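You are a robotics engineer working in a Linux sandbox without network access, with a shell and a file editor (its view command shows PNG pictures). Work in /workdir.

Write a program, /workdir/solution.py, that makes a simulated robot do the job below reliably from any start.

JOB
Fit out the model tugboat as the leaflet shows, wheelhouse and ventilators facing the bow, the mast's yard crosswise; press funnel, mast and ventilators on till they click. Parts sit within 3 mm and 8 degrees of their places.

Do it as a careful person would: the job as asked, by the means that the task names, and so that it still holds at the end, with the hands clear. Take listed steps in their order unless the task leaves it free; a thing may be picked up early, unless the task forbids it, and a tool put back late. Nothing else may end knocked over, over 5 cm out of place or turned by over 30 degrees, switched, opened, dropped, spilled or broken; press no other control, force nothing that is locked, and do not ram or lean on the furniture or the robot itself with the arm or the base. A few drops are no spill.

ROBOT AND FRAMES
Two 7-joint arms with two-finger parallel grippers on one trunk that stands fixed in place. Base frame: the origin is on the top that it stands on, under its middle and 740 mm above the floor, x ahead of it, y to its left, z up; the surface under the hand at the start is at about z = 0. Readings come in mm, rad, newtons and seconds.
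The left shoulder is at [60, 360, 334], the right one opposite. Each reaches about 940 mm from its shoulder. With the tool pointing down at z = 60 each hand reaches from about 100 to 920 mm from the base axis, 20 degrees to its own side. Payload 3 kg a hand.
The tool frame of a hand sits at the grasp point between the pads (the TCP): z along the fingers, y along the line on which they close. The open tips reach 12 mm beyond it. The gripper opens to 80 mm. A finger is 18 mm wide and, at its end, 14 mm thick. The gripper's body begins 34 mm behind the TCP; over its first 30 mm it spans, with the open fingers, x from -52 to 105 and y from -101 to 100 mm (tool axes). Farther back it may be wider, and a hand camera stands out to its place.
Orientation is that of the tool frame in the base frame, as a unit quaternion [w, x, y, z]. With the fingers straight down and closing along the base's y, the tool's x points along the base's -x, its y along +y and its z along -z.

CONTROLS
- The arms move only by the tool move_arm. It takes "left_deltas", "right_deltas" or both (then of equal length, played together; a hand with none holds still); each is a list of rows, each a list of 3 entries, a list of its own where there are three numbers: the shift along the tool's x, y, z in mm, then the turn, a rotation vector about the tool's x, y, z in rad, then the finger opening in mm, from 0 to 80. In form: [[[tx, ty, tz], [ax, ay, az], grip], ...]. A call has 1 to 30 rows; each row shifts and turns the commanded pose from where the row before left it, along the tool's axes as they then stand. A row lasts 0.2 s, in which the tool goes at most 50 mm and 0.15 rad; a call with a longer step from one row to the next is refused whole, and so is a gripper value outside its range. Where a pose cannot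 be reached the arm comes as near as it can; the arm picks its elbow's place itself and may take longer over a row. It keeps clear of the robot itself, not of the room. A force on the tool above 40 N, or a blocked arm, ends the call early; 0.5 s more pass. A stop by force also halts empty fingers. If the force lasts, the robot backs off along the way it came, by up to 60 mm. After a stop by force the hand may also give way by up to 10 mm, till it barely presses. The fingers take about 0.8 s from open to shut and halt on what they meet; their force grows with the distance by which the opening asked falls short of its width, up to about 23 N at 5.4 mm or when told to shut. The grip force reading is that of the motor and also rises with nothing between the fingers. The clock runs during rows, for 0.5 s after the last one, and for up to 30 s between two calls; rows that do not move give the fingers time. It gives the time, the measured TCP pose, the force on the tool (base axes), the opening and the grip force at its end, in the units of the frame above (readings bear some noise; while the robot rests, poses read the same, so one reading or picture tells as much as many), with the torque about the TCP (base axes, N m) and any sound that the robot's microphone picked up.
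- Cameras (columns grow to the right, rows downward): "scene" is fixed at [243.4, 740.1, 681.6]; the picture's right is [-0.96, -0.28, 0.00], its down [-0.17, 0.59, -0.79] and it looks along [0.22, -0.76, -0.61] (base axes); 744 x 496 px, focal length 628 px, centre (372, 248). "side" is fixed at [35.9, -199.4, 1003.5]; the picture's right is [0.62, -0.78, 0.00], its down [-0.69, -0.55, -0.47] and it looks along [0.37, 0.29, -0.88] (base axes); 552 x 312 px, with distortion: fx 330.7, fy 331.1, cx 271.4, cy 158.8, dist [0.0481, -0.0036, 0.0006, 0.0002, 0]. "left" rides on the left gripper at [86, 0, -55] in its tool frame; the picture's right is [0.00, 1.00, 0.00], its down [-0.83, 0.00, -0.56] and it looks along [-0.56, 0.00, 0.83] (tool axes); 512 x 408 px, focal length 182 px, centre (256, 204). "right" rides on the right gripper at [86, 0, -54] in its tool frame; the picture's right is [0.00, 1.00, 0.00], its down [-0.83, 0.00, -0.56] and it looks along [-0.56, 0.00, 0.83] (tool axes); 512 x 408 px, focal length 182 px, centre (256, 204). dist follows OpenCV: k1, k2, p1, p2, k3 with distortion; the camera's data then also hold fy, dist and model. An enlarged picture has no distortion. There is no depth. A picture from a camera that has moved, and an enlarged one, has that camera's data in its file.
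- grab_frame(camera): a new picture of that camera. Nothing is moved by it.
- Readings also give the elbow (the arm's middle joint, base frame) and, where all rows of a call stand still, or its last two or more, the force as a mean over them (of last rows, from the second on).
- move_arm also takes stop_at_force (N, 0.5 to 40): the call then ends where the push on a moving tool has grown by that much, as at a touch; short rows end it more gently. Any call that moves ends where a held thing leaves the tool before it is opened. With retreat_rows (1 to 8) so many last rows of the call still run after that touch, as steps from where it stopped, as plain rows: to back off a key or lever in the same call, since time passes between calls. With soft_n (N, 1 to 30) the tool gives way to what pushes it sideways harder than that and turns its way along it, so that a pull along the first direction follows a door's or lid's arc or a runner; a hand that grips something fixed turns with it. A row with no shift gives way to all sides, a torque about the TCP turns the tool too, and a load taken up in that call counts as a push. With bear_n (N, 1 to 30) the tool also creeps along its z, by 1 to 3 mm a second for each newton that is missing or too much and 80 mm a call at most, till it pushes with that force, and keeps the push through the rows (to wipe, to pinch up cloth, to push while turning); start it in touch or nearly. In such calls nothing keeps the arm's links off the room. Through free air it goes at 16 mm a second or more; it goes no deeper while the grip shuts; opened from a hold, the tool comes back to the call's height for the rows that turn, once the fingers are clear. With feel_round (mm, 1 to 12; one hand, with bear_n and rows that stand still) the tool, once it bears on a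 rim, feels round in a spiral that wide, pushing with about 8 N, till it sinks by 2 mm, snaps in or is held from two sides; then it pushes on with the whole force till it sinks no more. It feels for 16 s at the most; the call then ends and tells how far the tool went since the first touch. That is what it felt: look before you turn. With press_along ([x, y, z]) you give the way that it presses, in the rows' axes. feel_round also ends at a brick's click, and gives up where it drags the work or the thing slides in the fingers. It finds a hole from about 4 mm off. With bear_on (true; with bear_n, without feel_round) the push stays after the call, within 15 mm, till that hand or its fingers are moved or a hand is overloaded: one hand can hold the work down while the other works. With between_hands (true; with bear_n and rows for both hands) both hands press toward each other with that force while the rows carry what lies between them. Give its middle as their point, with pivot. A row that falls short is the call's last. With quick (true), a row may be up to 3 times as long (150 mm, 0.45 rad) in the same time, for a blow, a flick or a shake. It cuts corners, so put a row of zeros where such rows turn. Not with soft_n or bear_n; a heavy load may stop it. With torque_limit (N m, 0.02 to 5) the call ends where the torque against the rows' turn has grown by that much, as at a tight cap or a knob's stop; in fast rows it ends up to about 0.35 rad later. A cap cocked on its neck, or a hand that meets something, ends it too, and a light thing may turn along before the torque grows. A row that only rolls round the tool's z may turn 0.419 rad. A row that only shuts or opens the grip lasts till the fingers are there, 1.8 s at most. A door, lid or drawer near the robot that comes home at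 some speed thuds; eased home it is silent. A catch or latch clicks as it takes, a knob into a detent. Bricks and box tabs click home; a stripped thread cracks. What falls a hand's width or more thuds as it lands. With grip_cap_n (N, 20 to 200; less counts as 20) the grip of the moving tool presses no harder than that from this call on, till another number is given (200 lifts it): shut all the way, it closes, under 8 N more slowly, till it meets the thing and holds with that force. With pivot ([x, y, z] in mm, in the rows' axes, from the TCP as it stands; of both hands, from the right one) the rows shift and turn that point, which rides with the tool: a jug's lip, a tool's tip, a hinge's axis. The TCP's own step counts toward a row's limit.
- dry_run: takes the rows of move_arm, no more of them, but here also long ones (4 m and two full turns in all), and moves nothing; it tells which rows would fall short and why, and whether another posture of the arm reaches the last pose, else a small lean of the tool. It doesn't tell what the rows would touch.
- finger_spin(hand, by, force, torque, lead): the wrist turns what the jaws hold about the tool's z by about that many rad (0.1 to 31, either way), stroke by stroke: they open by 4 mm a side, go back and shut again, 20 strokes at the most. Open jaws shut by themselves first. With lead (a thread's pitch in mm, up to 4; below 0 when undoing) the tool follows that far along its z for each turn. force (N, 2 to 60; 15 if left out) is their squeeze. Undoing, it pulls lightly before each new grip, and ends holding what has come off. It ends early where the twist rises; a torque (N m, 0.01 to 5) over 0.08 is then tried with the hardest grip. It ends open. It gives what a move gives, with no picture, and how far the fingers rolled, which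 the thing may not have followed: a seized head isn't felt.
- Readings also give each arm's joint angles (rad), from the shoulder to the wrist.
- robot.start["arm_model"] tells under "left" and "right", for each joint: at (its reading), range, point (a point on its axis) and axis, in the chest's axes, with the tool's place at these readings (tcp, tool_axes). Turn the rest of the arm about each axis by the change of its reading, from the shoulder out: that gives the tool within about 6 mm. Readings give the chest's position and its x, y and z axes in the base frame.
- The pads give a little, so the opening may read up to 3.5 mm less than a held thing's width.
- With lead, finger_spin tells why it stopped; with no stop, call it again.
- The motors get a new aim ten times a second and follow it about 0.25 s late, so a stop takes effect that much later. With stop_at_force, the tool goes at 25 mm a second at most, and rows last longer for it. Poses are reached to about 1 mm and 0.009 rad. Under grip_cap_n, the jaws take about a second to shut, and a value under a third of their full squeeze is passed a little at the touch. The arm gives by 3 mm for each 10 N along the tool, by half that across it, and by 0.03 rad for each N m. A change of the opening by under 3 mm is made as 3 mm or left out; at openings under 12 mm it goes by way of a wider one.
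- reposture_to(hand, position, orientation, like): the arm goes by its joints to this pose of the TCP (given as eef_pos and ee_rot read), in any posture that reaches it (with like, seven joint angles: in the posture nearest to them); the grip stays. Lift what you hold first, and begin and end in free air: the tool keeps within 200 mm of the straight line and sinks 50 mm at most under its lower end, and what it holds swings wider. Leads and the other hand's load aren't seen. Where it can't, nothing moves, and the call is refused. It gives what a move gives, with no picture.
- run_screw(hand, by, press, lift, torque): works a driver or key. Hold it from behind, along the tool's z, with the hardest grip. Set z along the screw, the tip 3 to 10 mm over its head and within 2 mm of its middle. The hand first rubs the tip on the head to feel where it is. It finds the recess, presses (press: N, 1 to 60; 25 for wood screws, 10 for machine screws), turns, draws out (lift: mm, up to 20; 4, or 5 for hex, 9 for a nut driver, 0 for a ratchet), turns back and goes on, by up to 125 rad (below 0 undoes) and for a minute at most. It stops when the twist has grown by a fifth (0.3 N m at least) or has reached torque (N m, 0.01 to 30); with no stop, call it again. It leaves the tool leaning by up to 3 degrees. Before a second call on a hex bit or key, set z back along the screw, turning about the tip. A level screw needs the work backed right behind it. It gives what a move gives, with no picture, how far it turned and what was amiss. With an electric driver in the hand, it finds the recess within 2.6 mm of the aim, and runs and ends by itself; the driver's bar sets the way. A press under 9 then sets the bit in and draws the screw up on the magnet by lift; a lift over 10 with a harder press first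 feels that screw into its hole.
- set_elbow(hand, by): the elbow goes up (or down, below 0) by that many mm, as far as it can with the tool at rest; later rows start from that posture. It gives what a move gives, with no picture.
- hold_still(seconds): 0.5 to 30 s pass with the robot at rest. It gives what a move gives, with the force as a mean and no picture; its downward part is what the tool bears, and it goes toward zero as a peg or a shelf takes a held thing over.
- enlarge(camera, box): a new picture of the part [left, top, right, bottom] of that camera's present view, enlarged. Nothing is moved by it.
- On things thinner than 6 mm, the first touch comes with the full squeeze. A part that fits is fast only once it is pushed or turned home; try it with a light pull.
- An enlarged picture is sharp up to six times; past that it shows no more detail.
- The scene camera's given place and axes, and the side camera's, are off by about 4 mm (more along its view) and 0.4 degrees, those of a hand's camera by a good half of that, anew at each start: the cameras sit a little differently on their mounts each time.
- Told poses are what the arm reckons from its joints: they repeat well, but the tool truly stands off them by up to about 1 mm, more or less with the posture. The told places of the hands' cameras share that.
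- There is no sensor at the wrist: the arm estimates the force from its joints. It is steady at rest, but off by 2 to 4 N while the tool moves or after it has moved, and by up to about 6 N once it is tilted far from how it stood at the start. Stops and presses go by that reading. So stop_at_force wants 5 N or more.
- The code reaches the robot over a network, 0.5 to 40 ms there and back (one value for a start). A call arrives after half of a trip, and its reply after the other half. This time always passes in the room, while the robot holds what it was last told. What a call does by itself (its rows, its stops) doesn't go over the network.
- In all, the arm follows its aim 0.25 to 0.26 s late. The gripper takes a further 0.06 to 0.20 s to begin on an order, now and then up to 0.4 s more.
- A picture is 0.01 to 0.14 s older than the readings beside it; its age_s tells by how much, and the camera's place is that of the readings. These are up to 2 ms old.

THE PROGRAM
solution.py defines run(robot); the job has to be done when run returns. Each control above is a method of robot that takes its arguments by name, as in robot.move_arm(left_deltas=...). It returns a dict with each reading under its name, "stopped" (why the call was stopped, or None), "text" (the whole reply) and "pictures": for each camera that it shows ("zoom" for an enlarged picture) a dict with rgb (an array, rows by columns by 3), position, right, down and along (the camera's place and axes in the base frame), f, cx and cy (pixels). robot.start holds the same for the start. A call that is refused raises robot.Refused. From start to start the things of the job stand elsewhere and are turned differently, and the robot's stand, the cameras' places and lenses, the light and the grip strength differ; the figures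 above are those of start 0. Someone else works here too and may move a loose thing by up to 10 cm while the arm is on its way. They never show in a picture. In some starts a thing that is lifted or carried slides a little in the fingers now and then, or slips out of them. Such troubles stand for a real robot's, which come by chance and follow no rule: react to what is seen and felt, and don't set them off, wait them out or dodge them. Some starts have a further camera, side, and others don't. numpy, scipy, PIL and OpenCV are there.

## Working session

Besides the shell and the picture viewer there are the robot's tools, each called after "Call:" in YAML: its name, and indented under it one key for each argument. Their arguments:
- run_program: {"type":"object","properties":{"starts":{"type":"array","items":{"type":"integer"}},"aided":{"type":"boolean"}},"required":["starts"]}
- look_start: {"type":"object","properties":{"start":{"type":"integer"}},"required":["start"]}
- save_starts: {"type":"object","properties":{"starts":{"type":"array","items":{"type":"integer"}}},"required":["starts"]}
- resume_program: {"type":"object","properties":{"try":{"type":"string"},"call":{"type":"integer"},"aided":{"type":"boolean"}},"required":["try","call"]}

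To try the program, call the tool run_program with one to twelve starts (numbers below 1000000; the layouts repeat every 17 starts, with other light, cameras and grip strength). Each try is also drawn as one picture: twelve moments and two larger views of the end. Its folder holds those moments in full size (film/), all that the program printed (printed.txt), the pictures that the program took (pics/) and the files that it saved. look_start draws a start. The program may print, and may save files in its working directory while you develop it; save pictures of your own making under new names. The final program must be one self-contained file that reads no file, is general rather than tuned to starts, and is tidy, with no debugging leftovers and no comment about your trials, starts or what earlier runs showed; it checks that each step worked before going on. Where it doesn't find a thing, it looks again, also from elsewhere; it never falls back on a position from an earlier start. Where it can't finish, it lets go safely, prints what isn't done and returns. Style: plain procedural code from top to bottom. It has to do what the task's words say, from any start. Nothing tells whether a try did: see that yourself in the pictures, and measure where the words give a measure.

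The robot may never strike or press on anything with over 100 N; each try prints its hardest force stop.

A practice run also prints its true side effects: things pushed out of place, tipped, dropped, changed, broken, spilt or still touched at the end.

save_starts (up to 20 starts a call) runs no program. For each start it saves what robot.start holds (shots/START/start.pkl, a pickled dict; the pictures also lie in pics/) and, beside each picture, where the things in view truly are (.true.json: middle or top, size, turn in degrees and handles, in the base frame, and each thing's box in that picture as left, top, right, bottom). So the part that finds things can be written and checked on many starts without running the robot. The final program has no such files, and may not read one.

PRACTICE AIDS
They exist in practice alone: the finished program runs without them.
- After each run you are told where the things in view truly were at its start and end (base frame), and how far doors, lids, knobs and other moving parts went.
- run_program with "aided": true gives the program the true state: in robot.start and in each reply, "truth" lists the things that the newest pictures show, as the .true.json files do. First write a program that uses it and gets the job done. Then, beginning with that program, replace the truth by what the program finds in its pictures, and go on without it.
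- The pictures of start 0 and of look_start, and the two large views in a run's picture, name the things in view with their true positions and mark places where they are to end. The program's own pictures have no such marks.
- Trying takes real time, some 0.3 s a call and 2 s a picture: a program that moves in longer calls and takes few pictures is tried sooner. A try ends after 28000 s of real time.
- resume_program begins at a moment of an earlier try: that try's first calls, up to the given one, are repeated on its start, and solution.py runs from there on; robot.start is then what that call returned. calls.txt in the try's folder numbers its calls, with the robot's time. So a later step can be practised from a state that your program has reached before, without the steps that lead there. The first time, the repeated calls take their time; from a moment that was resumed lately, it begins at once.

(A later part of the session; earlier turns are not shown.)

```bash
cd /workdir; cat src/80_handle.py
```

```text
# ---------------------------------------------------------------- taking a part and putting it on

CLICKING = ("funnel", "vent", "mast")
FORCES = (14, 19, 24, 30)  # the pushes in N that are tried till a part clicks


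def home_in(robot, hand, goal):
    """Moves the tool to a pose near by, and again by what it fell short; False if it meets something."""
    for _ in range(3):
        if glide(robot, hand, goal, 5, stop_at_force=10):
            return False
        if np.linalg.norm((tool_pose(hand) - goal)[:3, 3]) < 0.35:
            break
    note("home_in", inverse(goal) @ tool_pose(hand))  #DEV
    return True


def match_in_hand(kind, held, view, reaches, slack):
    """Fits a part between the pads to a view; returns a score from 0 to 1 and its pose in the tool frame."""
    shape, (fingers, tool) = SHAPES[kind], view["hands"][0]
    freedom = leeway((slack, 0.4, slack), np.array((2, 4, 2)) * slack + 1, tool)
    pose, share = fit(shape, tool @ held, [view], riders(kind, tool @ held), reaches, freedom, 0.001)
    held = inverse(tool) @ pose
    pads = distances(fingers, carry(held, shape["skin"]))[:, [0, 3]].min(0)
    return share * agreement(kind, pose, [view]) ** 0.15 / (1 + ((np.abs(pads + 0.5) / 5) ** 4).sum()), held


def slides(kind, held, count):
    """Poses that a part may have slid or turned into between the pads."""
    spins = 25 if kind in ("vent", "mast") else 4
    for x, z, swung, spun in np.random.normal(size=(count, 4)) * (6, 6, 12, spins) * (np.random.random((count, 4)) < 0.6):
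        yield shift(x, 0, z) @ turn(Y, swung) @ held @ turn(Z, spun)


def find_in_hand(kind, held, view):
    """The best match of a part that may have slid in the fingers."""
    score, held = match_in_hand(kind, held, view, (2, 1.5, 1, 0.6), 0.6)
    for attempt in range(5):
        rough = best_of(match_in_hand(kind, start, view, (4, 3, 2, 1), 2) for start in slides(kind, held, 8 if score > 0.75 else 30))[1]
        better, slid = match_in_hand(kind, rough, view, (1.5, 1, 0.6), 1)
        if better > score + 0.03 + 0.007 * gap_between(kind, held, slid):
            score, held = better, slid
        elif score > 0.65:
            break
    return score, held


def look_in_hand(robot, hand, name):
    """Notes how a part sits between the fingers now; returns how sure that is and how far it has slid."""
    kind, before = kind_of(name), LOAD[name]
    for margin in (10, 22, 10):
        last = LOAD[name]
        view = look(robot, hand, surround(SHAPES[kind], tool_pose(hand) @ last, margin))
        score, LOAD[name] = find_in_hand(kind, last, view)
        note("in hand", name, score, gap_between(kind, last, LOAD[name]), inverse(last) @ LOAD[name], LOAD[name])  #DEV
        show(name + "_hand", [view], [(SHAPES[kind], view["tool"] @ LOAD[name])])  #DEV
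        if score > 0.55 and gap_between(kind, last, LOAD[name]) < 5:
            break
    return score, gap_between(kind, before, LOAD[name])


def sits_firm(robot, hand, name):
    """Whether a part is seen to sit between the fingers as it did before."""
    score, slid = look_in_hand(robot, hand, name)
    return score > 0.45 and slid < 3.5


def look_before_taking(robot, hand, name):
    """Notes the pose of a part as this hand sees it; returns the view."""
    kind, last = kind_of(name), PLACES[name]
    view = look(robot, hand, surround(SHAPES[kind], last, 20))
    pose, share = refit(SHAPES[kind], last, [view], things(name), leeway((3, 3, 0), (0, 0, 2)), AROUND)
    note("before taking", share, agreement(kind, pose, [view], things(name)), inverse(last) @ pose)  #DEV
    show(name + "_take", [view], things())  #DEV
    if share < (0.45 if agreement(kind, pose, [view], things(name)) > 0.2 else 0.7) or gap_between(kind, last, pose) > 8:
        raise Setback("it is no longer there")
    PLACES[name] = pose
    return view


def take(robot, name, move):
    """Picks a part up, looking at it again on the way."""
    hand, grasp, shape = move["hand"], move["grasp"], SHAPES[kind_of(name)]
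    TRIED.append(PLACES[name] @ grasp)
    set_grip(robot, hand, move["opening"])
    if not travel(robot, hand, move["posture"]):
        raise Setback("the arm does not get there")
    views = [look_before_taking(robot, hand, name)]
    if glide(robot, hand, PLACES[name] @ grasp @ shift(0, 0, -30), 4, stop_at_force=TOUCH):
        raise Setback("the fingers met something")
    views.append(look(robot, hand, surround(shape, PLACES[name], 8)))
    pose, share = fit(shape, PLACES[name], views, things(name), (2, 1.5, 1, 0.6), leeway((1, 1, 0.5), 1.5), 0.2)
    note("near", name, share, inverse(PLACES[name]) @ pose)  #DEV
    show(name + "_near", views[-1:], [(shape, pose)], things(name))  #DEV
    if min(share, fit(shape, pose, views[1:], things(name), (0.6,), leeway(0.3, 0.3), 0.2)[1]) < 0.35:
        raise Setback("it is no longer there")
    PLACES[name] = pose
    if not home_in(robot, hand, pose @ grasp @ shift(0, 0, -28)) or glide(robot, hand, pose @ grasp, 2, stop_at_force=TOUCH):
        glide(robot, hand, tool_pose(hand) @ shift(0, 0, -1))
        if (inverse(tool_pose(hand)) @ pose @ grasp)[2, 3] > 4:
            raise Setback("the fingers met something")
    off = inverse(PLACES[name] @ grasp) @ tool_pose(hand)
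    note("grasp off", off)  #DEV
    show(name + "_open", [look(robot, hand, surround(shape, pose, 8))], [(shape, pose)], things(name))  #DEV
    set_grip(robot, hand, 0)
    if not -5 < NOW[hand + "_finger_gap"] - move["width"] < 7:
        set_grip(robot, hand, move["opening"])
        raise Setback("it is not between the fingers as it should be")
    LOAD[name] = inverse(grasp @ shift(off[0, 3], 0, off[2, 3]) @ turn(Y, np.degrees(rotvec(off[:3, :3])[1])))
    glide(robot, hand, shift(0, 0, 60) @ tool_pose(hand), 8)
    look_in_hand(robot, hand, name)


def open_edges(hand, tool, name, seat):
    """The points on a carrier's edges near a seat that the camera sees past the held part."""
    carrier = carrier_of(name)
    shape, others = SHAPES[carrier], things(name, carrier) + [(SHAPES[kind_of(name)], tool @ LOAD[name])]
    points = shape["edge"][visible_edges(shape, PLACES[carrier], view_from(hand, tool), others)]
    away = np.linalg.norm(points - seat[:3, 3], axis=1)
    return points[(away < 75) | (away.argsort().argsort() < 100)]


def look_at_seat(robot, hand, name, seat, views):
    """Adds a view of what a part is to go on, as far as the part leaves it open, and notes where that is."""
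    points = carry(PLACES[carrier_of(name)], open_edges(hand, tool_pose(hand), name, seat))
    view = look(robot, hand, np.r_[points - 8, points + 8] if len(points) else None)
    held = view["tool"] @ LOAD[name]
    views.append(dict(view, hands=view["hands"] + [(SHAPES[kind_of(name)], held)] + riders(name, held)))
    if not find_carrier(name, views, AROUND[:1] if views[1:] else AROUND):
        FITTED.pop(carrier_of(name), None)
        raise Setback("the boat is not as it was seen")


def can_glide(hand, goal, margin):
    """Whether the arm can take the tool straight to a pose near by."""
    tools, surroundings = np.array([shift(*part * (goal - tool_pose(hand))[:3, 3]) @ tool_pose(hand) for part in (0.5, 1)]), scene(*LOAD)
    postures, reached = solve(hand, tools, np.tile(posture_of(hand), (2, 1)), 14)
    return (reached.all() and np.isfinite(strain(hand, postures)).all() and arm_clearance(hand, postures, surroundings).min() > 15
            and all(tool_clearance(hand, tool, surroundings, margin) >= margin for tool in tools))


def line_up(robot, hand, name, seat):
    """From above a seat, looks at the boat and brings the held part just over its pegs; False if it slides or touches."""
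    above, views = tool_pose(hand), []
    asides = [shift(*carry(turn(Z, angle), (60, 0, 10))) @ above for angle in range(0, 360, 45)]
    asides.sort(key=lambda tool: -(np.linalg.norm(open_edges(hand, tool, name, seat) - seat[:3, 3], axis=1) < 90).sum())
    for aside in islice((tool for tool in asides if can_glide(hand, tool, 12)), 1):
        glide(robot, hand, aside, 15)
        look_at_seat(robot, hand, name, seat, views)
        glide(robot, hand, above, 15)
    for rise in (18, 12):
        if not sits_firm(robot, hand, name):
            return False
        look_at_seat(robot, hand, name, seat, views)
        if not home_in(robot, hand, shift(0, 0, rise) @ PLACES[carrier_of(name)] @ seat @ inverse(LOAD[name])):
            return False
    return True


def listen(name):
    """Notes whether the last call made a part click."""
    if any(line.startswith("heard") and ("snap" in line or "click" in line) for line in NOW["text"].splitlines()):
        CLICKED.add(name)


def push_down(robot, hand, name, force, **options):
    """Presses straight down on a part with a force, unless it has clicked home, and eases off again."""
    if name not in CLICKED:
        rows, down = [[[0, 0, 0], [0, 0, 0], ARMS[hand]["grip"]]] * 12, -tool_pose(hand)[2, :3]
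        stopped = act(robot.move_arm, **{hand + "_deltas": rows}, bear_n=force, press_along=down.tolist(), **options)
        listen(name)
        if not stopped:  # the arm's aim stays as far below the tool as the arm has given way
            glide(robot, hand, shift(0, 0, force * (0.23 + 0.25 * down[2] ** 2)) @ tool_pose(hand))


def height_over(hand, goal):
    return (tool_pose(hand) - goal)[2, 3]


def press_on(robot, hand, name, seat):
    """Lowers the held part onto its pegs and presses it home; False if it stays up on them or has turned."""
    goal = seat @ inverse(LOAD[name])
    glide(robot, hand, shift(0, 0, -2) @ goal, 1.5, stop_at_force=TOUCH)
    listen(name)
    note("down", (tool_pose(hand) - goal)[:3, 3])  #DEV
    if name not in CLICKED and not (sits_firm(robot, hand, name) and misfit(name, tool_pose(hand) @ LOAD[name])[1] < 5):
        return False
    if 1.5 < height_over(hand, goal) < 7:
        push_down(robot, hand, name, 14)
    if height_over(hand, goal) > 4:
        push_down(robot, hand, name, 10, feel_round=3)
    for force in FORCES if kind_of(name) in CLICKING else ():
        if -3 < height_over(hand, goal) < 4:
            push_down(robot, hand, name, force)
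    look_in_hand(robot, hand, name)
    note("pressed", name in CLICKED, (tool_pose(hand) - goal)[:3, 3], inverse(seat) @ tool_pose(hand) @ LOAD[name])  #DEV
    return name in CLICKED or height_over(hand, seat @ inverse(LOAD[name])) < 3.5


def held_width(hand):
    return round(NOW[hand + "_finger_gap"] + 1)


def let_go(robot, hand, name, pose, height):
    """Opens the fingers round a part that now rests in a pose, rises to a height if the hand sank lower, and draws back."""
    LOAD.pop(name)
    note_place(name, pose)
    raised = shift(0, 0, max(1, height - tool_pose(hand)[2, 3])) @ tool_pose(hand)
    set_grip(robot, hand, min(80, best_opening(kind_of(name), pose, inverse(pose) @ raised, held_width(hand), scene(name))[0]))
    glide(robot, hand, raised, 5)
    draw_back(robot, hand, 50)


def carry_over(robot, hand, name, goals, slack):
    """Takes the held part over the first of the goals that leaves room for the hand, give or take slack; returns that goal."""
    surroundings = scene(name)
    usable = [goal for goal in goals if room_to_put(shift(0, 0, slack) @ goal @ inverse(LOAD[name]), held_width(hand), surroundings) > 0]
    if not usable:
        raise Setback("it has slid too far in the fingers")
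    ways = [way_down(goal @ inverse(LOAD[name])) for goal in usable[:40]]
    way = travel_to_best(robot, ways, 3.0 * (np.arange(len(ways)) > 0) + [view_cost(way[0]) for way in ways], [hand])[1]
    return way[0] @ LOAD[name]


def put_on(robot, hand, name, goal):
    """Carries the held part to its seat and puts it on."""
    carrier = carrier_of(name)
    seat = inverse(PLACES[carrier]) @ goal
    for _ in range(4):
        goal = carry_over(robot, hand, name, [PLACES[carrier] @ seat] + seats(name), 1.2)
        seat = inverse(PLACES[carrier]) @ goal
        if line_up(robot, hand, name, seat) and press_on(robot, hand, name, PLACES[carrier] @ seat):
            goal = PLACES[carrier] @ seat
            return let_go(robot, hand, name, goal, (goal @ inverse(LOAD[name]))[2, 3])
        glide(robot, hand, shift(0, 0, 35) @ tool_pose(hand), 3, stop_at_force=BUMP)
        look_in_hand(robot, hand, name)
    raise Setback("it does not go on")


def put_down(robot, hand, name, poses, slack=4):
    """Carries the held part to one of the poses in which it can rest and sets it down, from slack above at the most."""
    for _ in range(3):
        pose = carry_over(robot, hand, name, poses, slack)
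        if look_in_hand(robot, hand, name)[1] < 3.5:
            break
    goal = pose @ inverse(LOAD[name])
    if not glide(robot, hand, shift(0, 0, 10) @ goal, 8, stop_at_force=TOUCH):
        glide(robot, hand, shift(0, 0, -1.5) @ goal, 1.5, stop_at_force=6)
    let_go(robot, hand, name, pose, goal[2, 3] + slack)


def reach_with_tips(robot, name, ways, costs):
    """Brings the shut fingers down by the best of some ways; returns the hand and the way, as this hand sees it."""
    for hand in HANDS:
        opening = ARMS[hand]["grip"]
        set_grip(robot, hand, 0)
        if holding(hand):
            set_grip(robot, hand, max(opening, 30))
            raise Setback("the fingers are not clear")
    hand, way = travel_to_best(robot, ways, costs)
    TRIED.append(way[-2])
    last = PLACES[name]
    look_before_taking(robot, hand, name)
    way = [shift(*(PLACES[name] - last)[:3, 3]) @ tool for tool in way]
    if not glide(robot, hand, shift(0, 0, 5) @ way[-2], 3, stop_at_force=TOUCH):
        glide(robot, hand, shift(0, 0, -2) @ way[-2], 1, stop_at_force=5)
    return hand, way


def press_from_above(robot, name):
    """Presses a part that stands on its peg home with the fingertips."""
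    tools = list(fingertip_poses(carry(PLACES[name], (0, 0, SHAPES[kind_of(name)]["corners"][:, 2].max()))))
    hand, way = reach_with_tips(robot, name, [[tool, tool @ shift(0, 0, -70)] for tool, _ in tools], np.array([3 * cost for _, cost in tools]))
    listen(name)
    for force in FORCES if -1.8 < height_over(hand, way[0]) < 4 else ():
        push_down(robot, hand, name, force)
    glide(robot, hand, shift(0, 0, 5) @ way[0])
    glide(robot, hand, way[1], 8)


def push_aside(robot, name):
    """Pushes a part into the open with the fingertips just above the ground."""
    hand, (end, start, _) = reach_with_tips(robot, name, *ways_to_push(name))
    step = (end - start)[:3, 3]
    note("push", name, start, step, height_over(hand, start))  #DEV
    if height_over(hand, start) < 3.5:
        glide(robot, hand, shift(0, 0, 1.5) @ tool_pose(hand))
        glide(robot, hand, shift(*step) @ tool_pose(hand), 3, stop_at_force=BUMP)
        glide(robot, hand, shift(*-5 * unit(step)) @ tool_pose(hand))
        PLACES[name] = shift(*0.6 * step) @ PLACES[name]
    draw_back(robot, hand, 70)
```

```bash
cd /workdir; cat src/70_plan.py src/20_models.py
```

```text
# ---------------------------------------------------------------- choosing how to take a part and where to put it

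# How each part can be held: the closing direction (None round the upright axis), the width, the middle and a cost.
GRIPS = dict(deckhouse=[(Y, 52, (0, 0, 12), 0), (Y, 52, (22, 0, 12), 0.5), (Y, 52, (-22, 0, 12), 0.5), (Z, 26, (14, 0, 13), 1),
                        (None, 10, (-8, 0, 30.5), 2)],
             wheelhouse=[(Y, 40, (0, 0, 20), 0), (X, 34, (0, 0, 20), 0.3), (Z, 38.5, (0, 14, 19.2), 1), (Z, 38.5, (0, -14, 19.2), 1)],
             winch=[(Y, 34, (0, 0, 19), 0), (X, 16, (0, 0, 20.6), 1)],
             lifeboat=[(X, 24, (0, 0, 23), 0), (X, 24, (0, 5, 23), 0.2), (X, 24, (0, -5, 23), 0.2), (Y, 60, (0, 0, 23), 3)],
             funnel=[(None, 28, (0, 0, 36), 0), (None, 28, (0, 0, 48), 0.2), (None, 28, (0, 0, 26), 0.4), (Z, 68, (0, 0, 34), 1.5)],
             vent=[(None, 13, (0, 0, 10.5), 0), (None, 13, (0, 0, 12), 0.1), (Y, 18, (3, 0, 28), 0.6), (Z, 38, (2, 0, 19), 1)],
             mast=[(None, 12.5, (0, 0, 26), 0), (None, 12.5, (0, 0, 32), 0.3), (None, 7, (0, 0, 50), 1), (None, 6, (0, 0, 76), 5)])
TRIED = []  # the tool poses in which a hand has gone for a part
FAIR = 4  # the cost up to which a move is good enough
RELEASE = 4.5  # how much wider than a part the fingers open to let it go


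def seats(name):
    """The poses in which a part may end, leaving out those that another part has taken."""
    carrier, places, turns = SEATS[kind_of(name)]
    poses = [PLACES[carrier] @ shift(*place) @ turn(Z, angle) for place in places for angle in turns]
    return [pose for pose in poses if all(np.linalg.norm((pose - other)[:3, 3]) > 8 for _, other in things(name, "hull", "deckhouse"))]


def stands(name):
    """For each side that a part can rest on, the present one first, poses on free spots where it can be taken anew."""
    kind = kind_of(name)
    reach = BOARD_HALF - SHAPES[kind]["radius"] * 0.8
    spots = carry(PLACES["board"], [(x, y, BOARD_HEIGHT) for x in np.linspace(-reach[0], 0, 6) for y in np.linspace(-0.7, 0.7, 15) * reach[1]])
    free = cKDTree(scene(name)[1][:, :2]).query(spots[:, :2])[0] - SHAPES[kind]["radius"]
    merit = np.minimum(free, 70) - 0.1 * np.linalg.norm(spots[:, :2] - (320, 0), axis=1)
    first = spots[merit.argmax()]
    second = spots[(merit - 99 * (np.linalg.norm(spots - first, axis=1) < 80)).argmax()]
    alike = [[(angle_between((rest @ turn(Z, angle))[2, :3], PLACES[name][2, :3]), rest @ turn(Z, angle)) for angle in SEATS[kind][2]]
             for rest in RESTS[kind]]
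    rests = [rest for _, rest in sorted((min(poses, key=first_of) for poses in alike), key=first_of)]
    groups = [[shift(*spot) @ turn(Z, heading) @ rest for spot in (first, second) for heading in range(0, 360, 30)] for rest in rests]
    if kind == "vent":  # too short to be stood up on the board, as the hand would touch it
        groups[1:] = [[PLACES["hull"] @ shift(-101, y, 0) @ turn(Z, heading) for y in (0, 20) for heading in range(0, 360, 30)]]
    return groups


def grasps(kind, pose):
    """Ways to hold a part that lies in a pose: the cost, the width and the tool's poses in its frame, deepest first."""
    up = pose[2, :3]
    for closing, width, middle, cost in GRIPS[kind]:
        if closing is not None:
            closings = [closing]
        elif abs(up[2]) < 0.7:
            closings = [carry(turn(Z, angle), unit(np.cross(up, Z))) for angle in (0, -7, 7, -14, 14)]
        else:
            closings = [carry(turn(Z, angle), Y) for angle in range(0, 180, 15)]
        for across in [s * c for c in closings for s in SIDES if abs(c @ up) < 0.4]:
            for pitch in np.arange(-55, 56, 5 if abs(up[2]) < 0.7 else 11):
                ahead = carry(turn(across, pitch), unit((up @ across) * across - up))
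                axes = np.c_[np.cross(across, ahead), across, ahead]
                yield (cost + 0.3 * (pitch / 45) ** 2 + 3 * (across @ up) ** 2, width,
                       [frame(axes, middle - depth * ahead) for depth in (1, 4, 6, 7.5, 9)])


def times_tried(tool):
    return sum(np.linalg.norm((tool - old)[:3, 3]) < 9 and abs(tool[:3, 1] @ old[:3, 1]) > 0.9 for old in TRIED)


def view_cost(tool):
    """A cost for a tool pose that leans far over or has its camera low."""
    return (angle_between(tool[:3, 2], -Z) / 75) ** 2 + max(0, 1 - (tool[2, :3] @ CAMERA) / 50) ** 2


def room_to_put(tool, width, surroundings):
    """How far the hand stays off other things as it comes down with a part, lets go and draws back."""
    gap = clearance(hand_body(width + RELEASE, 50), tool, surroundings, 5) + 0.5
    for rise in (8, 16, 30):
        gap = clearance(hand_body(width - 1), shift(0, 0, rise) @ tool, surroundings, gap) if gap > 0 else gap
    return gap


def best_opening(kind, pose, grasp, width, surroundings):
    """The widest useful opening for a grasp and how far the hand then stays off everything on its way in or out."""
    surroundings = surroundings[0], np.r_[carry(pose, SHAPES[kind]["dots"]), surroundings[1]]
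    options = [(width + extra, clearance(hand_body(width + extra, 70), pose @ grasp, surroundings, extra / 3)) for extra in (14, 8, 5)]
    return max(options, key=lambda option: option[1])


def room_to_take(kind, pose, grasp, width, surroundings):
    """Like best_opening, but with no room at all where the part is not between the fingers."""
    if clearance(hand_body(width + 3), pose @ grasp, (surroundings[0], carry(pose, SHAPES[kind]["dots"])), 1) < 0.6:
        return width, 0
    return best_opening(kind, pose, grasp, width, surroundings)


def choices(name, pose, goals, surroundings):
    """Yields the moves of a part to the goals that keep the hand clear at both ends, the likely best first."""
    kind, pairs, taking = kind_of(name), [], {}
    for index, (cost, width, depths) in enumerate(grasps(kind, pose)):
        cost += 2 * times_tried(pose @ depths[2])
        pairs += [(cost + view_cost(goal @ depths[0]), index, width, depths, goal) for goal in goals if goal[2, :3] @ depths[0][:3, 2] < -0.05]
    for cost, index, width, depths, goal in sorted(pairs, key=lambda pair: pair[0]):
        options = []
        for depth, grasp in enumerate(depths):
            if (index, depth) not in taking:
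                taking[index, depth] = room_to_take(kind, pose, grasp, width, surroundings)
            opening, first = taking[index, depth]
            second = room_to_put(goal @ grasp, width, surroundings) if first > 0.6 else 0
            if second > 0.4:
                options.append(dict(cost=cost + 0.03 * depth ** 2 + 0.6 / first + 0.6 / second, grasp=grasp, width=width, opening=opening, goal=goal))
                if min(first, second) > 3:
                    break
        if options:
            yield min(options, key=lambda option: option["cost"])


def way_in(tool):
    """The poses that the hand passes to take a part, ending with the one that it comes from."""
    return [tool, shift(0, 0, 60) @ tool, tool @ shift(0, 0, -70)]


def way_down(tool):
    """The poses that the hand passes to put a part down, ending with the one that it comes from."""
    return [tool, tool @ shift(0, 0, -50), shift(0, 0, 50) @ tool]


def plan(name, pose, goals, slack=0):
    """The best move of a part from a pose to one of the goals, with the hand that makes it; None if there is none.

    With slack, the part may be let go that far above the goal.
    """
    surroundings, found = scene(name), []
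    raised = [shift(0, 0, slack) @ goal for goal in goals]
    moves = choices(name, pose, raised, (room(columns(113)), surroundings[1]))  # the robot keeps its hands that far off
    for _ in range(8):
        batch = list(islice(moves, 30))
        for hand in HANDS if batch else ():
            costs = postures_for(hand, [way_down(move["goal"] @ move["grasp"]) for move in batch], surroundings)[1]
            left = [dict(move, hand=hand, cost=move["cost"] + cost) for move, cost in zip(batch, costs) if np.isfinite(cost)]
            if left:
                postures, costs = postures_for(hand, [way_in(pose @ move["grasp"]) for move in left], surroundings)
                found += [dict(move, posture=posture, cost=move["cost"] + cost, goal=shift(0, 0, -slack) @ move["goal"])
                          for move, posture, cost in zip(left, postures, costs) if np.isfinite(cost)]
        if any(move["cost"] < FAIR for move in found):
            break
    return min(found, key=lambda move: move["cost"], default=None)


def next_move(name, attempt):
    """The move that takes a part to its seat, or else to a spot from where it can better be taken there."""
    kind, pose = kind_of(name), PLACES[name]
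    direct = plan(name, pose, seats(name))
    if direct and direct["cost"] < FAIR + 1 + 2 * attempt:
        return dict(direct, final=True)
    options, groups = [(direct["cost"], dict(direct, final=True))] if direct else [], stands(name)
    for goals in groups[attempt % len(groups):] + groups[:attempt % len(groups)]:
        for _ in range(5):
            move = plan(name, pose, goals, 3)
            if not move:
                break
            onward = plan(name, move["goal"], seats(name))
            turned = angle_between(move["goal"][2, :3], pose[2, :3]) > 45
            moved = np.linalg.norm(carry(move["goal"], bulk(kind)) - carry(pose, bulk(kind))) > 40
            if onward or turned or moved:
                options.append((max(move["cost"], onward["cost"]) + 1.5 if onward else 100 - turned, dict(move, final=False)))
            if onward and onward["cost"] < FAIR:
                return min(options, key=first_of)[1]
            goals = [goal for goal in goals if gap_between(kind, goal, move["goal"]) > SHAPES[kind]["radius"] / 2]
    return min(options, key=first_of, default=(0, None))[1]


def fingertip_poses(spot):
    """Tool poses in which the shut fingers rest on a spot, each with a cost."""
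    tips, surroundings = np.concatenate([points for _, points in finger_pieces(0)]), (room(columns(113)), scene()[1])
    for tilt in (0, 20, -20, 40):
        for heading in range(0, 360, 30):
            rot = turn(Z, heading) @ turn(Y, tilt) @ DOWN
            points = carry(rot, tips)
            tool = shift(*spot - points[points[:, 2] < points[:, 2].min() + 0.5].mean(0)) @ rot
            if clearance(hand_body(0, 70), shift(0, 0, 2.5) @ tool, surroundings, 2) > 1.5:
                yield tool, abs(tilt) / 30


def pushed(kind, pose, contact, step):
    """The poses that a part slides through as a finger that touches it at a point goes on by a step."""
    for point in contact + np.outer(np.arange(6) / 6, step):
        lever = (point - carry(pose, bulk(kind))) * (1, 1, 0)
        spin = np.cross(lever, step / 6) / (lever @ lever + SHAPES[kind]["radius"] ** 2 / 4)
        pose = nudged(pose, np.r_[step / 6, spin], point)
        yield pose


def ways_to_push(name):
    """For a part that cannot be taken where it lies: ways of the fingertips that push it into the open, and their costs."""
    kind, pose, target = kind_of(name), PLACES[name], carry(PLACES["board"], (-105, 0, 0)) * (1, 0, 0)
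    shape, surroundings = SHAPES[kind], (room(columns(113)), scene(name)[1])
    skin, pushes, ways, costs = carry(pose, shape["skin"]), [], [], []
    for along, across in (turn(Z, angle)[:3, :2].T for angle in range(0, 360, 15)):
        for lane in np.quantile(skin @ across, (0.1, 0.5, 0.9)):
            contact = min(skin[np.abs(skin @ across - lane) < 9], key=lambda point: point @ along, default=skin[0])
            for length in (25, 70):
                path = list(pushed(kind, pose, contact, length * along))
                if all(clearance(shape, shift(0, 0, 5) @ place, surroundings, 1) > 0 for place in path):
                    count = sum(room_to_take(kind, path[-1], depths[3], width, surroundings)[1] > 1
                                for _, width, depths in list(grasps(kind, path[-1]))[::7])
                    cost = 12 / (count + 1) + np.linalg.norm(carry(path[-1], bulk(kind)) - target) / 25
                    pushes.append((cost, floor_under(contact - 18 * along), (length + 7) * along))
    for cost, spot, step in sorted(pushes, key=first_of):
        for tool, lean in fingertip_poses(spot) if len(ways) < 200 else ():
            if all(clearance(hand_body(0, 70), shift(*part * step + 2.5 * Z) @ tool, surroundings, 2) > 1.5 for part in (0.25, 0.5, 0.75, 1)):
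                ways.append([shift(*step) @ tool, tool, tool @ shift(0, 0, -70)])
                costs.append(cost + 2 * times_tried(tool) + 2 * lean + 5 * abs(tool[:3, 2] @ unit(step)))  # a sloping face wedges the part
    return ways, np.array(costs)
# ---------------------------------------------------------------- the kit and the gripper

# Each paint as log(red/green), log(blue/green) and log(brightness), taken against the green board.
TINTS = dict(white=(0.36, 0.09, 0.68), cream=(0.38, 0.02, 0.65), slate=(0.25, 0.125, 0.4), steel=(0.38, 0.1, 0.45),
             glass=(0.1, 0.13, -0.8), black=(0.35, 0.13, -0.6), yellow=(0.58, -0.56, 0.3), brass=(0.58, -0.75, 0),
             red=(1.35, -0.03, -0.3), orange=(0.97, -0.7, -0.1), brown=(0.67, -0.28, -0.5), rope=(0.485, -0.21, 0.15),
             green=(-0.03, -0.13, -0.5), deck=(0.59, -0.27, 0.23), board=(0, 0, 0))
PAINTS = list(TINTS)
ALONG_X, ALONG_Y = turn(Y, 90), turn(X, -90)
SIDES = (1, -1)
DECK_HEIGHT, BOARD_HEIGHT = 76, 9


def outline(stations):
    """A closed boat-shaped outline from (place along, half breadth) pairs."""
    half = np.array(stations, float)
    return np.r_[half, half[-2:0:-1] * (1, -1)]


def layer(points, scale, z):
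    return np.c_[points * scale, np.full(len(points), z)]


def board_pieces():
    dowels = [lathe("deck", [(0, 3.5), (9, 3.5)], shift(x, y, BOARD_HEIGHT), 6) for x, y in ((85, 227), (85, -225), (15, 229))]
    return [box("board", (-140, 140), (-275, 275), (0, BOARD_HEIGHT))] + dowels


def leaflet_pieces(margin=0, depth=2):
    """The leaning card, with the origin in the middle of its foot."""
    side = ((-margin, 0), (depth, 0), (144 - margin, 265 + margin), (144 + depth, 265 + margin))
    return [("white", np.array([(x, s * (210 + margin), z) for x, z in side for s in SIDES], float))]


def hull_pieces():
    rim = outline([(-161, 0), (-157, 13.95), (-145.1, 26.5), (-125.9, 36.5), (-100.5, 43.35), (-69.9, 47.05),
                   (-35.8, 48.4), (0, 48.5), (35.8, 47.55), (69.9, 43), (100.4, 34.35), (125.8, 23),
                   (145.3, 11.3), (161.1, 0)])
    pieces = [("deck", np.r_[layer(rim, 1, 0), layer(rim, 0.962, -16)])]
    for k in range(len(rim)):
        span = rim[[k - 1, k]]
        pieces.append(("deck", np.concatenate([layer(span, s, z) for s in (1, (0.974, 0.945)) for z in (0, 8)])))
    pieces += [peg("steel", (x, 9 * s, 0), 2.5) for x in (-122, -80) for s in SIDES]
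    return pieces + [peg("steel", (-38, 0, 0), 4.5), peg("steel", (58, 0, 0), 3), peg("steel", (106, 0, 0), 3, 9)]


def deckhouse_pieces():
    pieces = [box("white", (-65, 65), (-26, 26), (0, 25.9), 1.5), box("slate", (-62.5, 62.5), (-23.5, 23.5), (25, 26)),
              box("brown", (3, 15), (-26.2, 26.2), (2, 22)), peg("white", (-8, 0, 26), 5, 9)]
    pieces += [peg("white", (x, y * s, 26), 2.5) for x, y in ((43, 10), (-49, 15)) for s in SIDES]
    return pieces + [lathe("glass", [(-26.3, 3.7), (26.3, 3.7)], shift(x, 0, 16) @ ALONG_Y, 12)
                     for x in (-50, -32, -14, 32, 50)]


def wheelhouse_pieces():
    pieces = [box("brown", (-16.9, 16.9), (-19.9, 19.9), (0, 36)), box("white", (-18.5, 18.5), (-21.5, 21.5), (36, 38.5)),
              lathe("brass", [(5.7, 2), (7.7, 4), (13.7, 4)], shift(0, 0, 45) @ ALONG_X, 12)]
    pieces += [box("glass", (x, x + 10), (-20.2, 20.2), (20, 32)) for x in (-9, 4)]
    return pieces + [box("glass", (16, 17.2), (y - 4.8, y + 4.8), (20, 32)) for y in (-11.5, 0, 11.5)]


def winch_pieces():
    return [box("green", (-10.9, 10.9), (-16.9, 16.9), (0, 10.6)),
            lathe("rope", [(-12.9, 7.9), (12.9, 7.9)], shift(0, 0, 20.6) @ ALONG_Y),
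            *[box("green", (-8.9, 8.9), (13.1 * s, 17 * s), (9.6, 29.7), 1.2) for s in SIDES]]


def lifeboat_pieces():
    plan = outline([(-30, 0), (-27.7, 5.9), (-21.2, 10), (-11.5, 11.8), (0, 12), (11.5, 11.1), (21.2, 7.3),
                    (27.7, 2.45), (30.1, 0)])[:, ::-1]
    return [box("brown", (-7.9, 7.9), (-16, 16), (0, 10.6)),
            ("orange", np.r_[layer(plan, (0.33, 0.73), 9.8), layer(plan, (0.7, 0.9), 13.7), layer(plan, 1, 24)]),
            ("cream", np.r_[layer(plan, 1, 24), layer(plan, (0.6, 0.87), 27)])]


def funnel_pieces():
    bands = (("yellow", 0, 55, 14), ("red", 44, 52, 14.1), ("black", 55, 68, 14.05), ("black", -0.1, 1, 5.3))
    return [lathe(paint, [(low, radius), (high, radius)], sides=32) for paint, low, high, radius in bands]


def vent_pieces():
    head = shift(0, 0, 29) @ ALONG_X
    return [lathe("white", [(0, 6.55), (9.7, 6.55), (11.6, 6.05)]), lathe("white", [(11.6, 6.05), (26, 6.05)]),
            lathe("white", [(-6.7, 2.1), (-4.2, 6), (1.9, 8.65), (8, 9.05)], head),
            lathe("red", [(7, 7.5), (8.1, 7.5)], head), lathe("black", [(-0.1, 2.8), (1, 2.8)])]


def mast_pieces():
    return [lathe("brown", [(0, 7.5), (10.3, 7.5), (14, 6.25)]), lathe("brown", [(14, 6.25), (34, 6.2), (38, 3.55)]),
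            lathe("brown", [(38, 3.55), (104, 2.5)]), lathe("white", [(104, 3), (120, 2.5)]),
            lathe("brown", [(-24, 1.5), (24, 1.5)], shift(0, 0, 96) @ ALONG_Y, 12), lathe("black", [(-0.1, 3.3), (1, 3.3)])]


def finger_pieces(gap):
    side = [(s * x, z) for s in SIDES for x, z in ((8.6, -5), (8.6, 9.9), (6.4, 12))]
    finger = [("black", [(x, y, z) for x, z in side for y in (0, 9.3)]),
              ("white", [(x, y, z) for x, z in side for y in (9.3, 14.2)]),
              ("steel", [(s * x, y, z) for s in SIDES
                         for x, y, z in ((8.6, 8, -5), (8.6, 14.2, -5), (10.4, 17.2, -22), (10.4, 25.4, -22))])]
    return [(paint, (np.array(points) + (0, gap / 2, 0)) * (1, s, 1)) for s in SIDES for paint, points in finger]


def hand_pieces(gap):
    """Fingers, palm, the box and the camera on it, and the wrist, in the tool frame."""
    stalk = [(x, y, z + dz) for x, z in ((20, -112), (90, -68)) for y in (-6, 6) for dz in (-8, 8)]
    return finger_pieces(gap) + [box("steel", (-10.5, 10.5), (s * (gap / 2 + 11), s * (gap / 2 + 25.4)), (-36, -22))
                                 for s in SIDES] + [
        box("white", (-19, 19), (-102, 102), (-125, -34)), box("black", (-52, -19), (-18, 18), (-80, -45)),
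        box("black", (82, 106), (-14, 14), (-78, -52)), ("black", np.array(stalk, float)),
        lathe("white", [(-290, 52), (-135, 58), (-100, 42)], sides=8)]


SHAPES = dict(hull=model(hull_pieces(), 3), deckhouse=model(deckhouse_pieces(), 2), wheelhouse=model(wheelhouse_pieces(), 1.5),
              winch=model(winch_pieces(), 1.2), lifeboat=model(lifeboat_pieces(), 1.2), funnel=model(funnel_pieces(), 1.5),
              vent=model(vent_pieces(), 1), mast=model(mast_pieces(), 1.2))
```

```bash
cd /workdir; cat src/40_find.py; cat build.sh; cat dev/plan_t.py
```

```text
# ---------------------------------------------------------------- finding parts in pictures

def bulk(kind):
    """The point of a part round which most of it lies."""
    return np.median(SHAPES[kind]["skin"], 0) * (1, 1, 0.75)


def resting(kind, down):
    """The pose in which a part lies on the plane z = 0, its bulk over the origin, with that side down."""
    shape = SHAPES[kind]
    faces = ConvexHull(shape["corners"] - shape["middle"]).equations
    face = faces[(faces[:, :3] @ unit(down) / -faces[:, 3]).argmax()]
    pose = shift(0, 0, -face[3]) @ swing(face[:3], -Z) @ shift(*-shape["middle"])
    return shift(*-carry(pose, bulk(kind))[:2], 0) @ pose


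ALL_SIDES = (-Z, X, -X, Y, -Y, Z)
RESTS = {kind: [resting(kind, down) for down in downs] for kind, downs in dict(
    deckhouse=ALL_SIDES, wheelhouse=ALL_SIDES, winch=(-Z, X, Y, Z), lifeboat=(-Z, X, -X, Z), funnel=(-Z, X, Z),
    vent=(X, -X, Y, -Y, Y - X, -Y - X, -Z), mast=(X,)).items()}
LIES = dict(RESTS, mast=[RESTS["mast"][0] @ turn(Y, slope) for slope in (0, -4.5, -9, 4.5)])  # a mast may bridge the board's edge

# The paints that give a part away and the size of their patches, for the plainest parts first.
SIGNS = dict(deckhouse=dict(slate=18, white=14), funnel=dict(yellow=9), wheelhouse=dict(brass=2, brown=8, white=12),
             lifeboat=dict(cream=8, orange=5), winch=dict(rope=6, green=8), mast=dict(brown=5), vent=dict(white=6, red=4))


def pixels(view):
    height, width = view["image"].shape[:2]
    return np.mgrid[:height, :width][::-1].reshape(2, -1).T


def on_level(view, spots, z):
    """The points at height z that pixels show."""
    rays = np.c_[(np.reshape(spots, (-1, 2)) - view["centre"]) / view["f"], np.ones(np.size(spots) // 2)]
    rays = rays @ view["to_camera"][:3, :3]
    return view["eye"] + rays * ((z - view["eye"][2]) / np.minimum(rays[:, 2], -0.01))[:, None]


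def tints(image):
    logs = np.log(image + 4)
    return np.stack([logs[..., 0] - logs[..., 1], logs[..., 2] - logs[..., 1], logs.mean(-1)], -1)


def likeness(tint, paint, shade=0.6):
    """From 0 to 1, how well tints agree with a paint's, allowing for so much shade."""
    off = tint - np.float32(paint)
    spread = 0.01 + 0.042 * shade + 0.2 * np.linalg.norm(np.float32(paint)[..., :2] - np.float32(TINTS["white"][:2]), axis=-1)
    spread = spread + 0.06 * shade * np.clip(-off[..., 2] - 0.2, 0, 2)
    misfit = (off[..., 0] ** 2 + off[..., 1] ** 2) / spread ** 2 + (off[..., 2] / np.where(off[..., 2] > 0, 0.3, shade)) ** 2
    return (1 / (1 + misfit / 3) ** 2).astype(np.float32)


def edge_maps(view, slack):
    """For eight directions, how clear an edge lies within slack pixels."""
    level = view["image"].mean(2) + 60
    gx, gy = (cv2.Sobel(view["image"], cv2.CV_32F, k, 1 - k) / 4 / level[..., None] for k in (1, 0))
    whole = (gx ** 2 + gy ** 2).sum(2) + 1e-6
    maps = []
    for angle in np.arange(8) * np.pi / 8:
        part = ((gx * np.float32(np.cos(angle)) + gy * np.float32(np.sin(angle))) ** 2).sum(2)
        clear = part / (part + 0.05 ** 2) * (part / whole) ** 3
        maps.append(cv2.GaussianBlur(cv2.dilate(clear, np.ones((slack, slack))), (0, 0), slack / 2))
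    return np.array(maps)


def look_up(maps, layers, spots, slides):
    """The mean of the maps' values at the spots, for each slide of all spots together."""
    height, width = maps.shape[1:]
    columns = np.clip(spots[:, :1].round().astype(int) + slides[:, 0], 0, width - 1)
    rows = np.clip(spots[:, 1:].round().astype(int) + slides[:, 1], 0, height - 1)
    return maps.ravel()[(layers[:, None] * height + rows) * width + columns].mean(0)


def facing_skin(shape, pose, view, count):
    rays = unit(carry(inverse(pose), view["eye"]) - shape["skin"][:5 * count])
    chosen = np.flatnonzero((rays * shape["normal"][:5 * count]).sum(1) > np.linspace(0.2, 0.9, 5 * count))
    return chosen[in_sight(shape, pose, view, shape["skin"][chosen], [])]


def guesses(kind, view, place, spread):
    """Tries every resting pose and heading of a part near a place; returns (score, pose) pairs, best first."""
    shape, found = SHAPES[kind], []
    centre, depth = project(view, place + (0, 0, 12))
    pixel = depth / view["f"]
    edges = edge_maps(view, max(2, round(2.5 / pixel)))
    paints = np.array([likeness(view["tint"], tint) for tint in TINTS.values()])
    steps = np.unique((np.arange(-spread, spread + 1, 1.8) / pixel).round().astype(int))
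    slides = np.stack(np.meshgrid(steps, steps), -1).reshape(-1, 2)
    for rest in LIES[kind]:
        for heading in np.linspace(0, 360, 4 * round(shape["radius"] / 2.8), endpoint=False):
            pose = shift(*place) @ turn(Z, heading) @ rest
            pick = facing_edges(shape, carry(inverse(pose), view["eye"]))[:110]
            pick = pick[in_sight(shape, pose, view, shape["edge"][pick], [])]
            skin = facing_skin(shape, pose, view, 60)
            if len(pick) < 25 or len(skin) < 10:
                continue
            spots, across, _ = across_edges(view, carry(pose, shape["edge"][pick]), shape["along"][pick] @ pose[:3, :3].T)
            score = look_up(edges, (np.arctan2(across[:, 1], across[:, 0]) * 8 / np.pi).round().astype(int) % 8, spots, slides)
            score += 0.7 * look_up(paints, shape["paint"][skin], project(view, carry(pose, shape["skin"][skin]))[0], slides)
            moved = on_level(view, centre + slides[score.argmax()], place[2] + 12)[0] - place - (0, 0, 12)
            found.append((score.max(), shift(*moved) @ pose))
    return sorted(found, key=lambda guess: -guess[0])


def agreement(kind, pose, views, others=()):
    """From 0 to 1, how well the colours in the pictures agree with a part in that pose; each paint counts alike."""
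    shape, marks, counts = SHAPES[kind], np.zeros(len(PAINTS)), np.zeros(len(PAINTS))
    for view in views:
        skin = facing_skin(shape, pose, view, 120)
        skin = skin[in_sight(shape, pose, view, shape["skin"][skin], list(others))]
        if len(skin):
            seen, paint = sample(view["tint"], project(view, carry(pose, shape["skin"][skin]))[0]), shape["paint"][skin]
            np.add.at(marks, paint, likeness(seen, np.array(list(TINTS.values()))[paint], 1.3))
            np.add.at(counts, paint, 1)
    weights = counts / (counts + 12)
    return (marks / np.maximum(counts, 1)) @ weights / (weights.sum() + 1e-6)


def room_round(view, point):
    """How far a point lies inside a picture, in mm."""
    spot, depth = project(view, point)
    return min(*spot, *(view["size"] - spot)) * depth / view["f"]


def hover_height(kind, pose, bodies):
    """How far a part is from touching anything; below 0 if it cuts into something."""
    dots = carry(pose, SHAPES[kind]["dots"])
    near = [(body, place) for body, place in bodies
            if np.linalg.norm(carry(place, body["middle"]) - dots[0]) < body["radius"] + 2 * SHAPES[kind]["radius"]]
    return min(distances(body, carry(inverse(place), dots)).min() for body, place in near)


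def match(kind, pose, views, others):
    """Fits a resting part to the views, the best view first; returns a score from 0 to 1 and the pose."""
    shape, bodies, ray = SHAPES[kind], [(GROUND, PLACES["board"])] + others, unit(views[0]["eye"] - pose[:3, 3])
    for reaches in ((4, 3, 2), (2, 1.5, 1)):
        pose = shift(*-np.clip(hover_height(kind, pose, bodies), -9, 9) * ray / ray[2]) @ pose
        pose, share = fit(shape, pose, views, others, reaches, leeway(3, 12), 0.7)
    height = hover_height(kind, pose, bodies)
    seen = min(1, shape["length"][visible_edges(shape, pose, views[0], others)].sum() / (4 * shape["radius"]))
    score = share * seen * agreement(kind, pose, views, others) ** 0.35 / (1 + (height / 12) ** 2)
    return score, shift(0, 0, -np.clip(height, -2, 2)) @ pose


def possible(kind, pose, others):
    """Whether a part can be in a pose: not inside the furniture, and not where its twin is."""
    middle = carry(pose, bulk(kind))
    twins = [carry(place, bulk(kind)) for body, place in others if body is SHAPES[kind]]
    return distances(room(), middle[None]).min() > -3 and all(np.linalg.norm((twin - middle)[:2]) > 12 for twin in twins)


def best_of(matches):
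    return max(matches, key=lambda scored: scored[0], default=(0, None))


def recognise(kind, views, place, spread, others, hints=()):
    """The best match of a part that rests near a place, as (score from 0 to 1, pose)."""
    shape, starts = SHAPES[kind], list(hints)
    views = sorted((view for view in views if room_round(view, place) > 0),
                   key=lambda view: -view["f"] / project(view, place)[1] * min(1, room_round(view, place) / shape["radius"]))
    for _, start in guesses(kind, views[0], place, spread) if views else ():
        if len(starts) < 5 + len(hints) and all(gap_between(kind, start, pose) > 0.25 * shape["radius"] for pose in starts):
            starts.append(start)
    return best_of(match(kind, start, views, others) for start in starts if views)


def polish(kind, pose, views, others):
    """Tries a part also tipped to all sides and turned about, as it may look much the same that way."""
    best, radius = match(kind, pose, views, others), SHAPES[kind]["radius"]
    for attempt in range(4):
        pose = best[1]
        top = carry(pose, SHAPES[kind]["middle"]) + (0, 0, 10)
        rivals = [nudged(pose, min(0.2, 8 / radius) * np.r_[0, 0, 0, np.cos(a), np.sin(a), 0], top) for a in np.arange(6) * np.pi / 3]
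        rivals += [pose @ turn(Z, angle) for angle in (180, 15, -15, 45, -45)]
        if attempt:
            rivals = [shift(*np.random.normal(size=2) * 3, 0) @ rival @ turn(Z, np.random.normal() * 10) for rival in rivals]
        best = best_of([best] + [match(kind, rival, views, others) for rival in rivals])
        if best[0] > 0.5 and gap_between(kind, pose, best[1]) < 1:
            break
    return best


def gap_between(kind, a, b):
    """How far the skin of a part in one pose is from itself in another, at the most."""
    points = SHAPES[kind]["skin"][:60]
    return np.linalg.norm(carry(a, points) - carry(b, points), axis=1).max()


def floor_under(point):
    """The spot on the deckhouse, the deck, the board or the table that lies under a point."""
    surfaces = [("deckhouse", (65, 26), 26)] * ("deckhouse" in FITTED) + [("hull", (161, 48), 0), ("board", BOARD_HALF, BOARD_HEIGHT)]
    for name, half, top in surfaces:
        local = carry(inverse(PLACES[name]), point)
        if (np.abs(local[:2]) < half).all() and local[2] > top - 5:
            return carry(PLACES[name], (*local[:2], top))
    return point * (1, 1, 0)


def chart(view):
    """Marks in a view the free ground, the part of it that is table, and what has neither's colour."""
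    size = view["image"].shape[:2]
    ground = on_level(view, pixels(view), BOARD_HEIGHT)
    outside = (np.abs(carry(inverse(PLACES["board"]), ground)[:, :2]) - BOARD_HALF).max(1).reshape(size)
    off_board, off_table = (np.linalg.norm(view["tint"][..., :2] - TINTS[paint][:2], axis=2) for paint in ("board", "white"))
    colour = np.minimum(np.where(outside < 4, off_board, 9), np.where(outside > -4, off_table, 9))
    view["free"] = (distances(room(), ground + (0, 0, 20)).min(1) > 5).reshape(size)
    view["table"] = outside > 4
    view["odd"] = np.clip(colour / 0.1 - 0.3, 0, 1).astype(np.float32)


def peaks(view, hint, size):
    pixel = (view["eye"][2] - 20) / view["f"]
    hint = cv2.GaussianBlur(hint.astype(np.float32), (0, 0), size / pixel)
    for _ in range(4):
        _, strength, _, spot = cv2.minMaxLoc(hint)
        cv2.circle(hint, spot, int(25 / pixel), 0, -1)
        yield strength, on_level(view, spot, 20)[0]


def leads(kind, views, others):
    """Places where the pictures hint at a part, the likeliest first."""
    found, places = [], []
    for view in views:
        if "odd" not in view:
            chart(view)
        free = view["free"].astype(np.uint8)
        for body, pose in others:
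            cv2.fillConvexPoly(free, cv2.convexHull(project(view, carry(pose, body["corners"]))[0].astype(np.int32)), 0)
        free = cv2.erode(free, np.ones((7, 7)))
        for paint, size in SIGNS[kind].items():
            found += peaks(view, free * view["odd"] * likeness(view["tint"], TINTS[paint]), size)
        if "white" in SIGNS[kind]:  # on the table a white part shows only by edges that run all ways
            edges = [cv2.GaussianBlur(edge * free * view["table"], (0, 0), 9 * view["f"] / view["eye"][2])
                     for edge in edge_maps(view, 1)]
            found += peaks(view, 0.35 * np.tanh(23 * np.sort(edges, 0)[:5].mean(0)), 1)
    for strength, place in sorted(found, key=lambda lead: -lead[0]):
        if strength > 0.04 and all(np.linalg.norm(place - other) > 15 for other in places):
            places.append(place)
    return [floor_under(place) for place in places]


def search(kind, views, others):
    """Yields poses in which the pictures may show a loose part: clear ones at once, then the rest, best first."""
    found, offered = [], []
    aboard = carry(PLACES["hull"], [(x, y, 40) for x in range(-135, 136, 30) for y in (-30, 0, 30)])
    for place in leads(kind, views, others)[:12] + [floor_under(point) for point in aboard]:
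        score, pose = recognise(kind, views, place, 8 + 0.35 * SHAPES[kind]["radius"], others)
        if score > 0.25 and possible(kind, pose, others):
            found.append((score, pose))
            if score > 0.5 and is_new(kind, pose, offered):
                yield pose
    yield from (pose for _, pose in sorted(found, key=lambda scored: -scored[0]) if is_new(kind, pose, offered))


def is_new(kind, pose, known):
    """Whether a pose lies apart from the known ones; it is known from then on."""
    known.append(carry(pose, bulk(kind)))
    return all(np.linalg.norm(known[-1] - other) > 10 for other in known[:-1])


#!/bin/bash
# build.sh [final]
cd /workdir
if [ "$1" = final ]; then cat src/*.py | grep -v '#DEV$' > solution.py; else cat src/*.py > solution.py; fi
python3 -m pyflakes solution.py 2>/dev/null; python3 -m py_compile solution.py; wc -l solution.py
import sys,time
from lib import *
from multiprocessing import Pool
def setup(s):
    NOW.update(pickle.load(open(f'/workdir/shots/{s}/start.pkl','rb')))
    for h in HANDS: ARMS[h]=learn_joints(h)
    bx,by,_,_=survey(s);PLACES.clear()
    PLACES['board']=shift(bx,by,0);PLACES['hull']=shift(bx+55,by,76)@turn(Z,90);n=0
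    import leaf;PLACES['leaflet']=leaf.leaf_truth(s)@shift(-96,0,0)
    for s_,k,p,sc,e in pickle.load(open('/workdir/dev/poses.pkl','rb')):
        if s_!=s: continue
        if k=='vent': n+=1;k=f'vent {n}'
        if np.linalg.norm(e[:2])<8: PLACES[k]=p
def room_for(name,done):
    near=cKDTree(carry(PLACES[name],SHAPES[kind_of(name)]['dots']))
    for o in [o for o in PARTS if o in PLACES and o not in (name,*done)]:
        if near.query(carry(PLACES[o],SHAPES[kind_of(o)]['dots']))[0].min()<35:
            m=plan(o,PLACES[o],stands(o)[0],3)
            if m: PLACES[o]=m['goal'];return ' away:'+o
    W,C=ways_to_push(name);best=(np.inf,)
    for h in HANDS if W else ():
        q,c=postures_for(h,W,scene());i=(c+C).argmin()
        if (c+C)[i]<best[0]: best=((c+C)[i],h,W[i])
    if len(best)<2: return ' STUCK'
    w=best[2];st=(w[0]-w[1])[:3,3];u=unit(st)
    PLACES[name]=list(pushed(kind_of(name),PLACES[name],carry(w[1],(0,0,12))+18*u,st-7*u))[-1];return ' push%.0f'%best[0]
def one(s):
    setup(s);out=[];done=[]
    for name in PARTS:
        t=time.time();txt='';m=None
        if name in PLACES:
          for it in range(6):
            m=next_move(name,it)
            if not m: txt+=room_for(name,done);continue
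            T=m['goal']@m['grasp'];T0=PLACES[name]@m['grasp']
            txt+=' %s%.0f%s'%(m['hand'][0],m['cost'],'' if m['final'] else '^' if m['goal'][2,3]>60 else '>')
            PLACES[name]=m['goal']
            if m['final']: break
        if not (m and m['final']): txt+=' FAIL';PLACES[name]=seats(name)[0]
        done.append(name);out.append('%s%s'%(name[:2],txt))
    return f'{s}: '+'; '.join(out)
if __name__=='__main__':
    for r in Pool(2).imap(one,[int(a) for a in sys.argv[1:]] or range(17)): print(r,flush=True)
```

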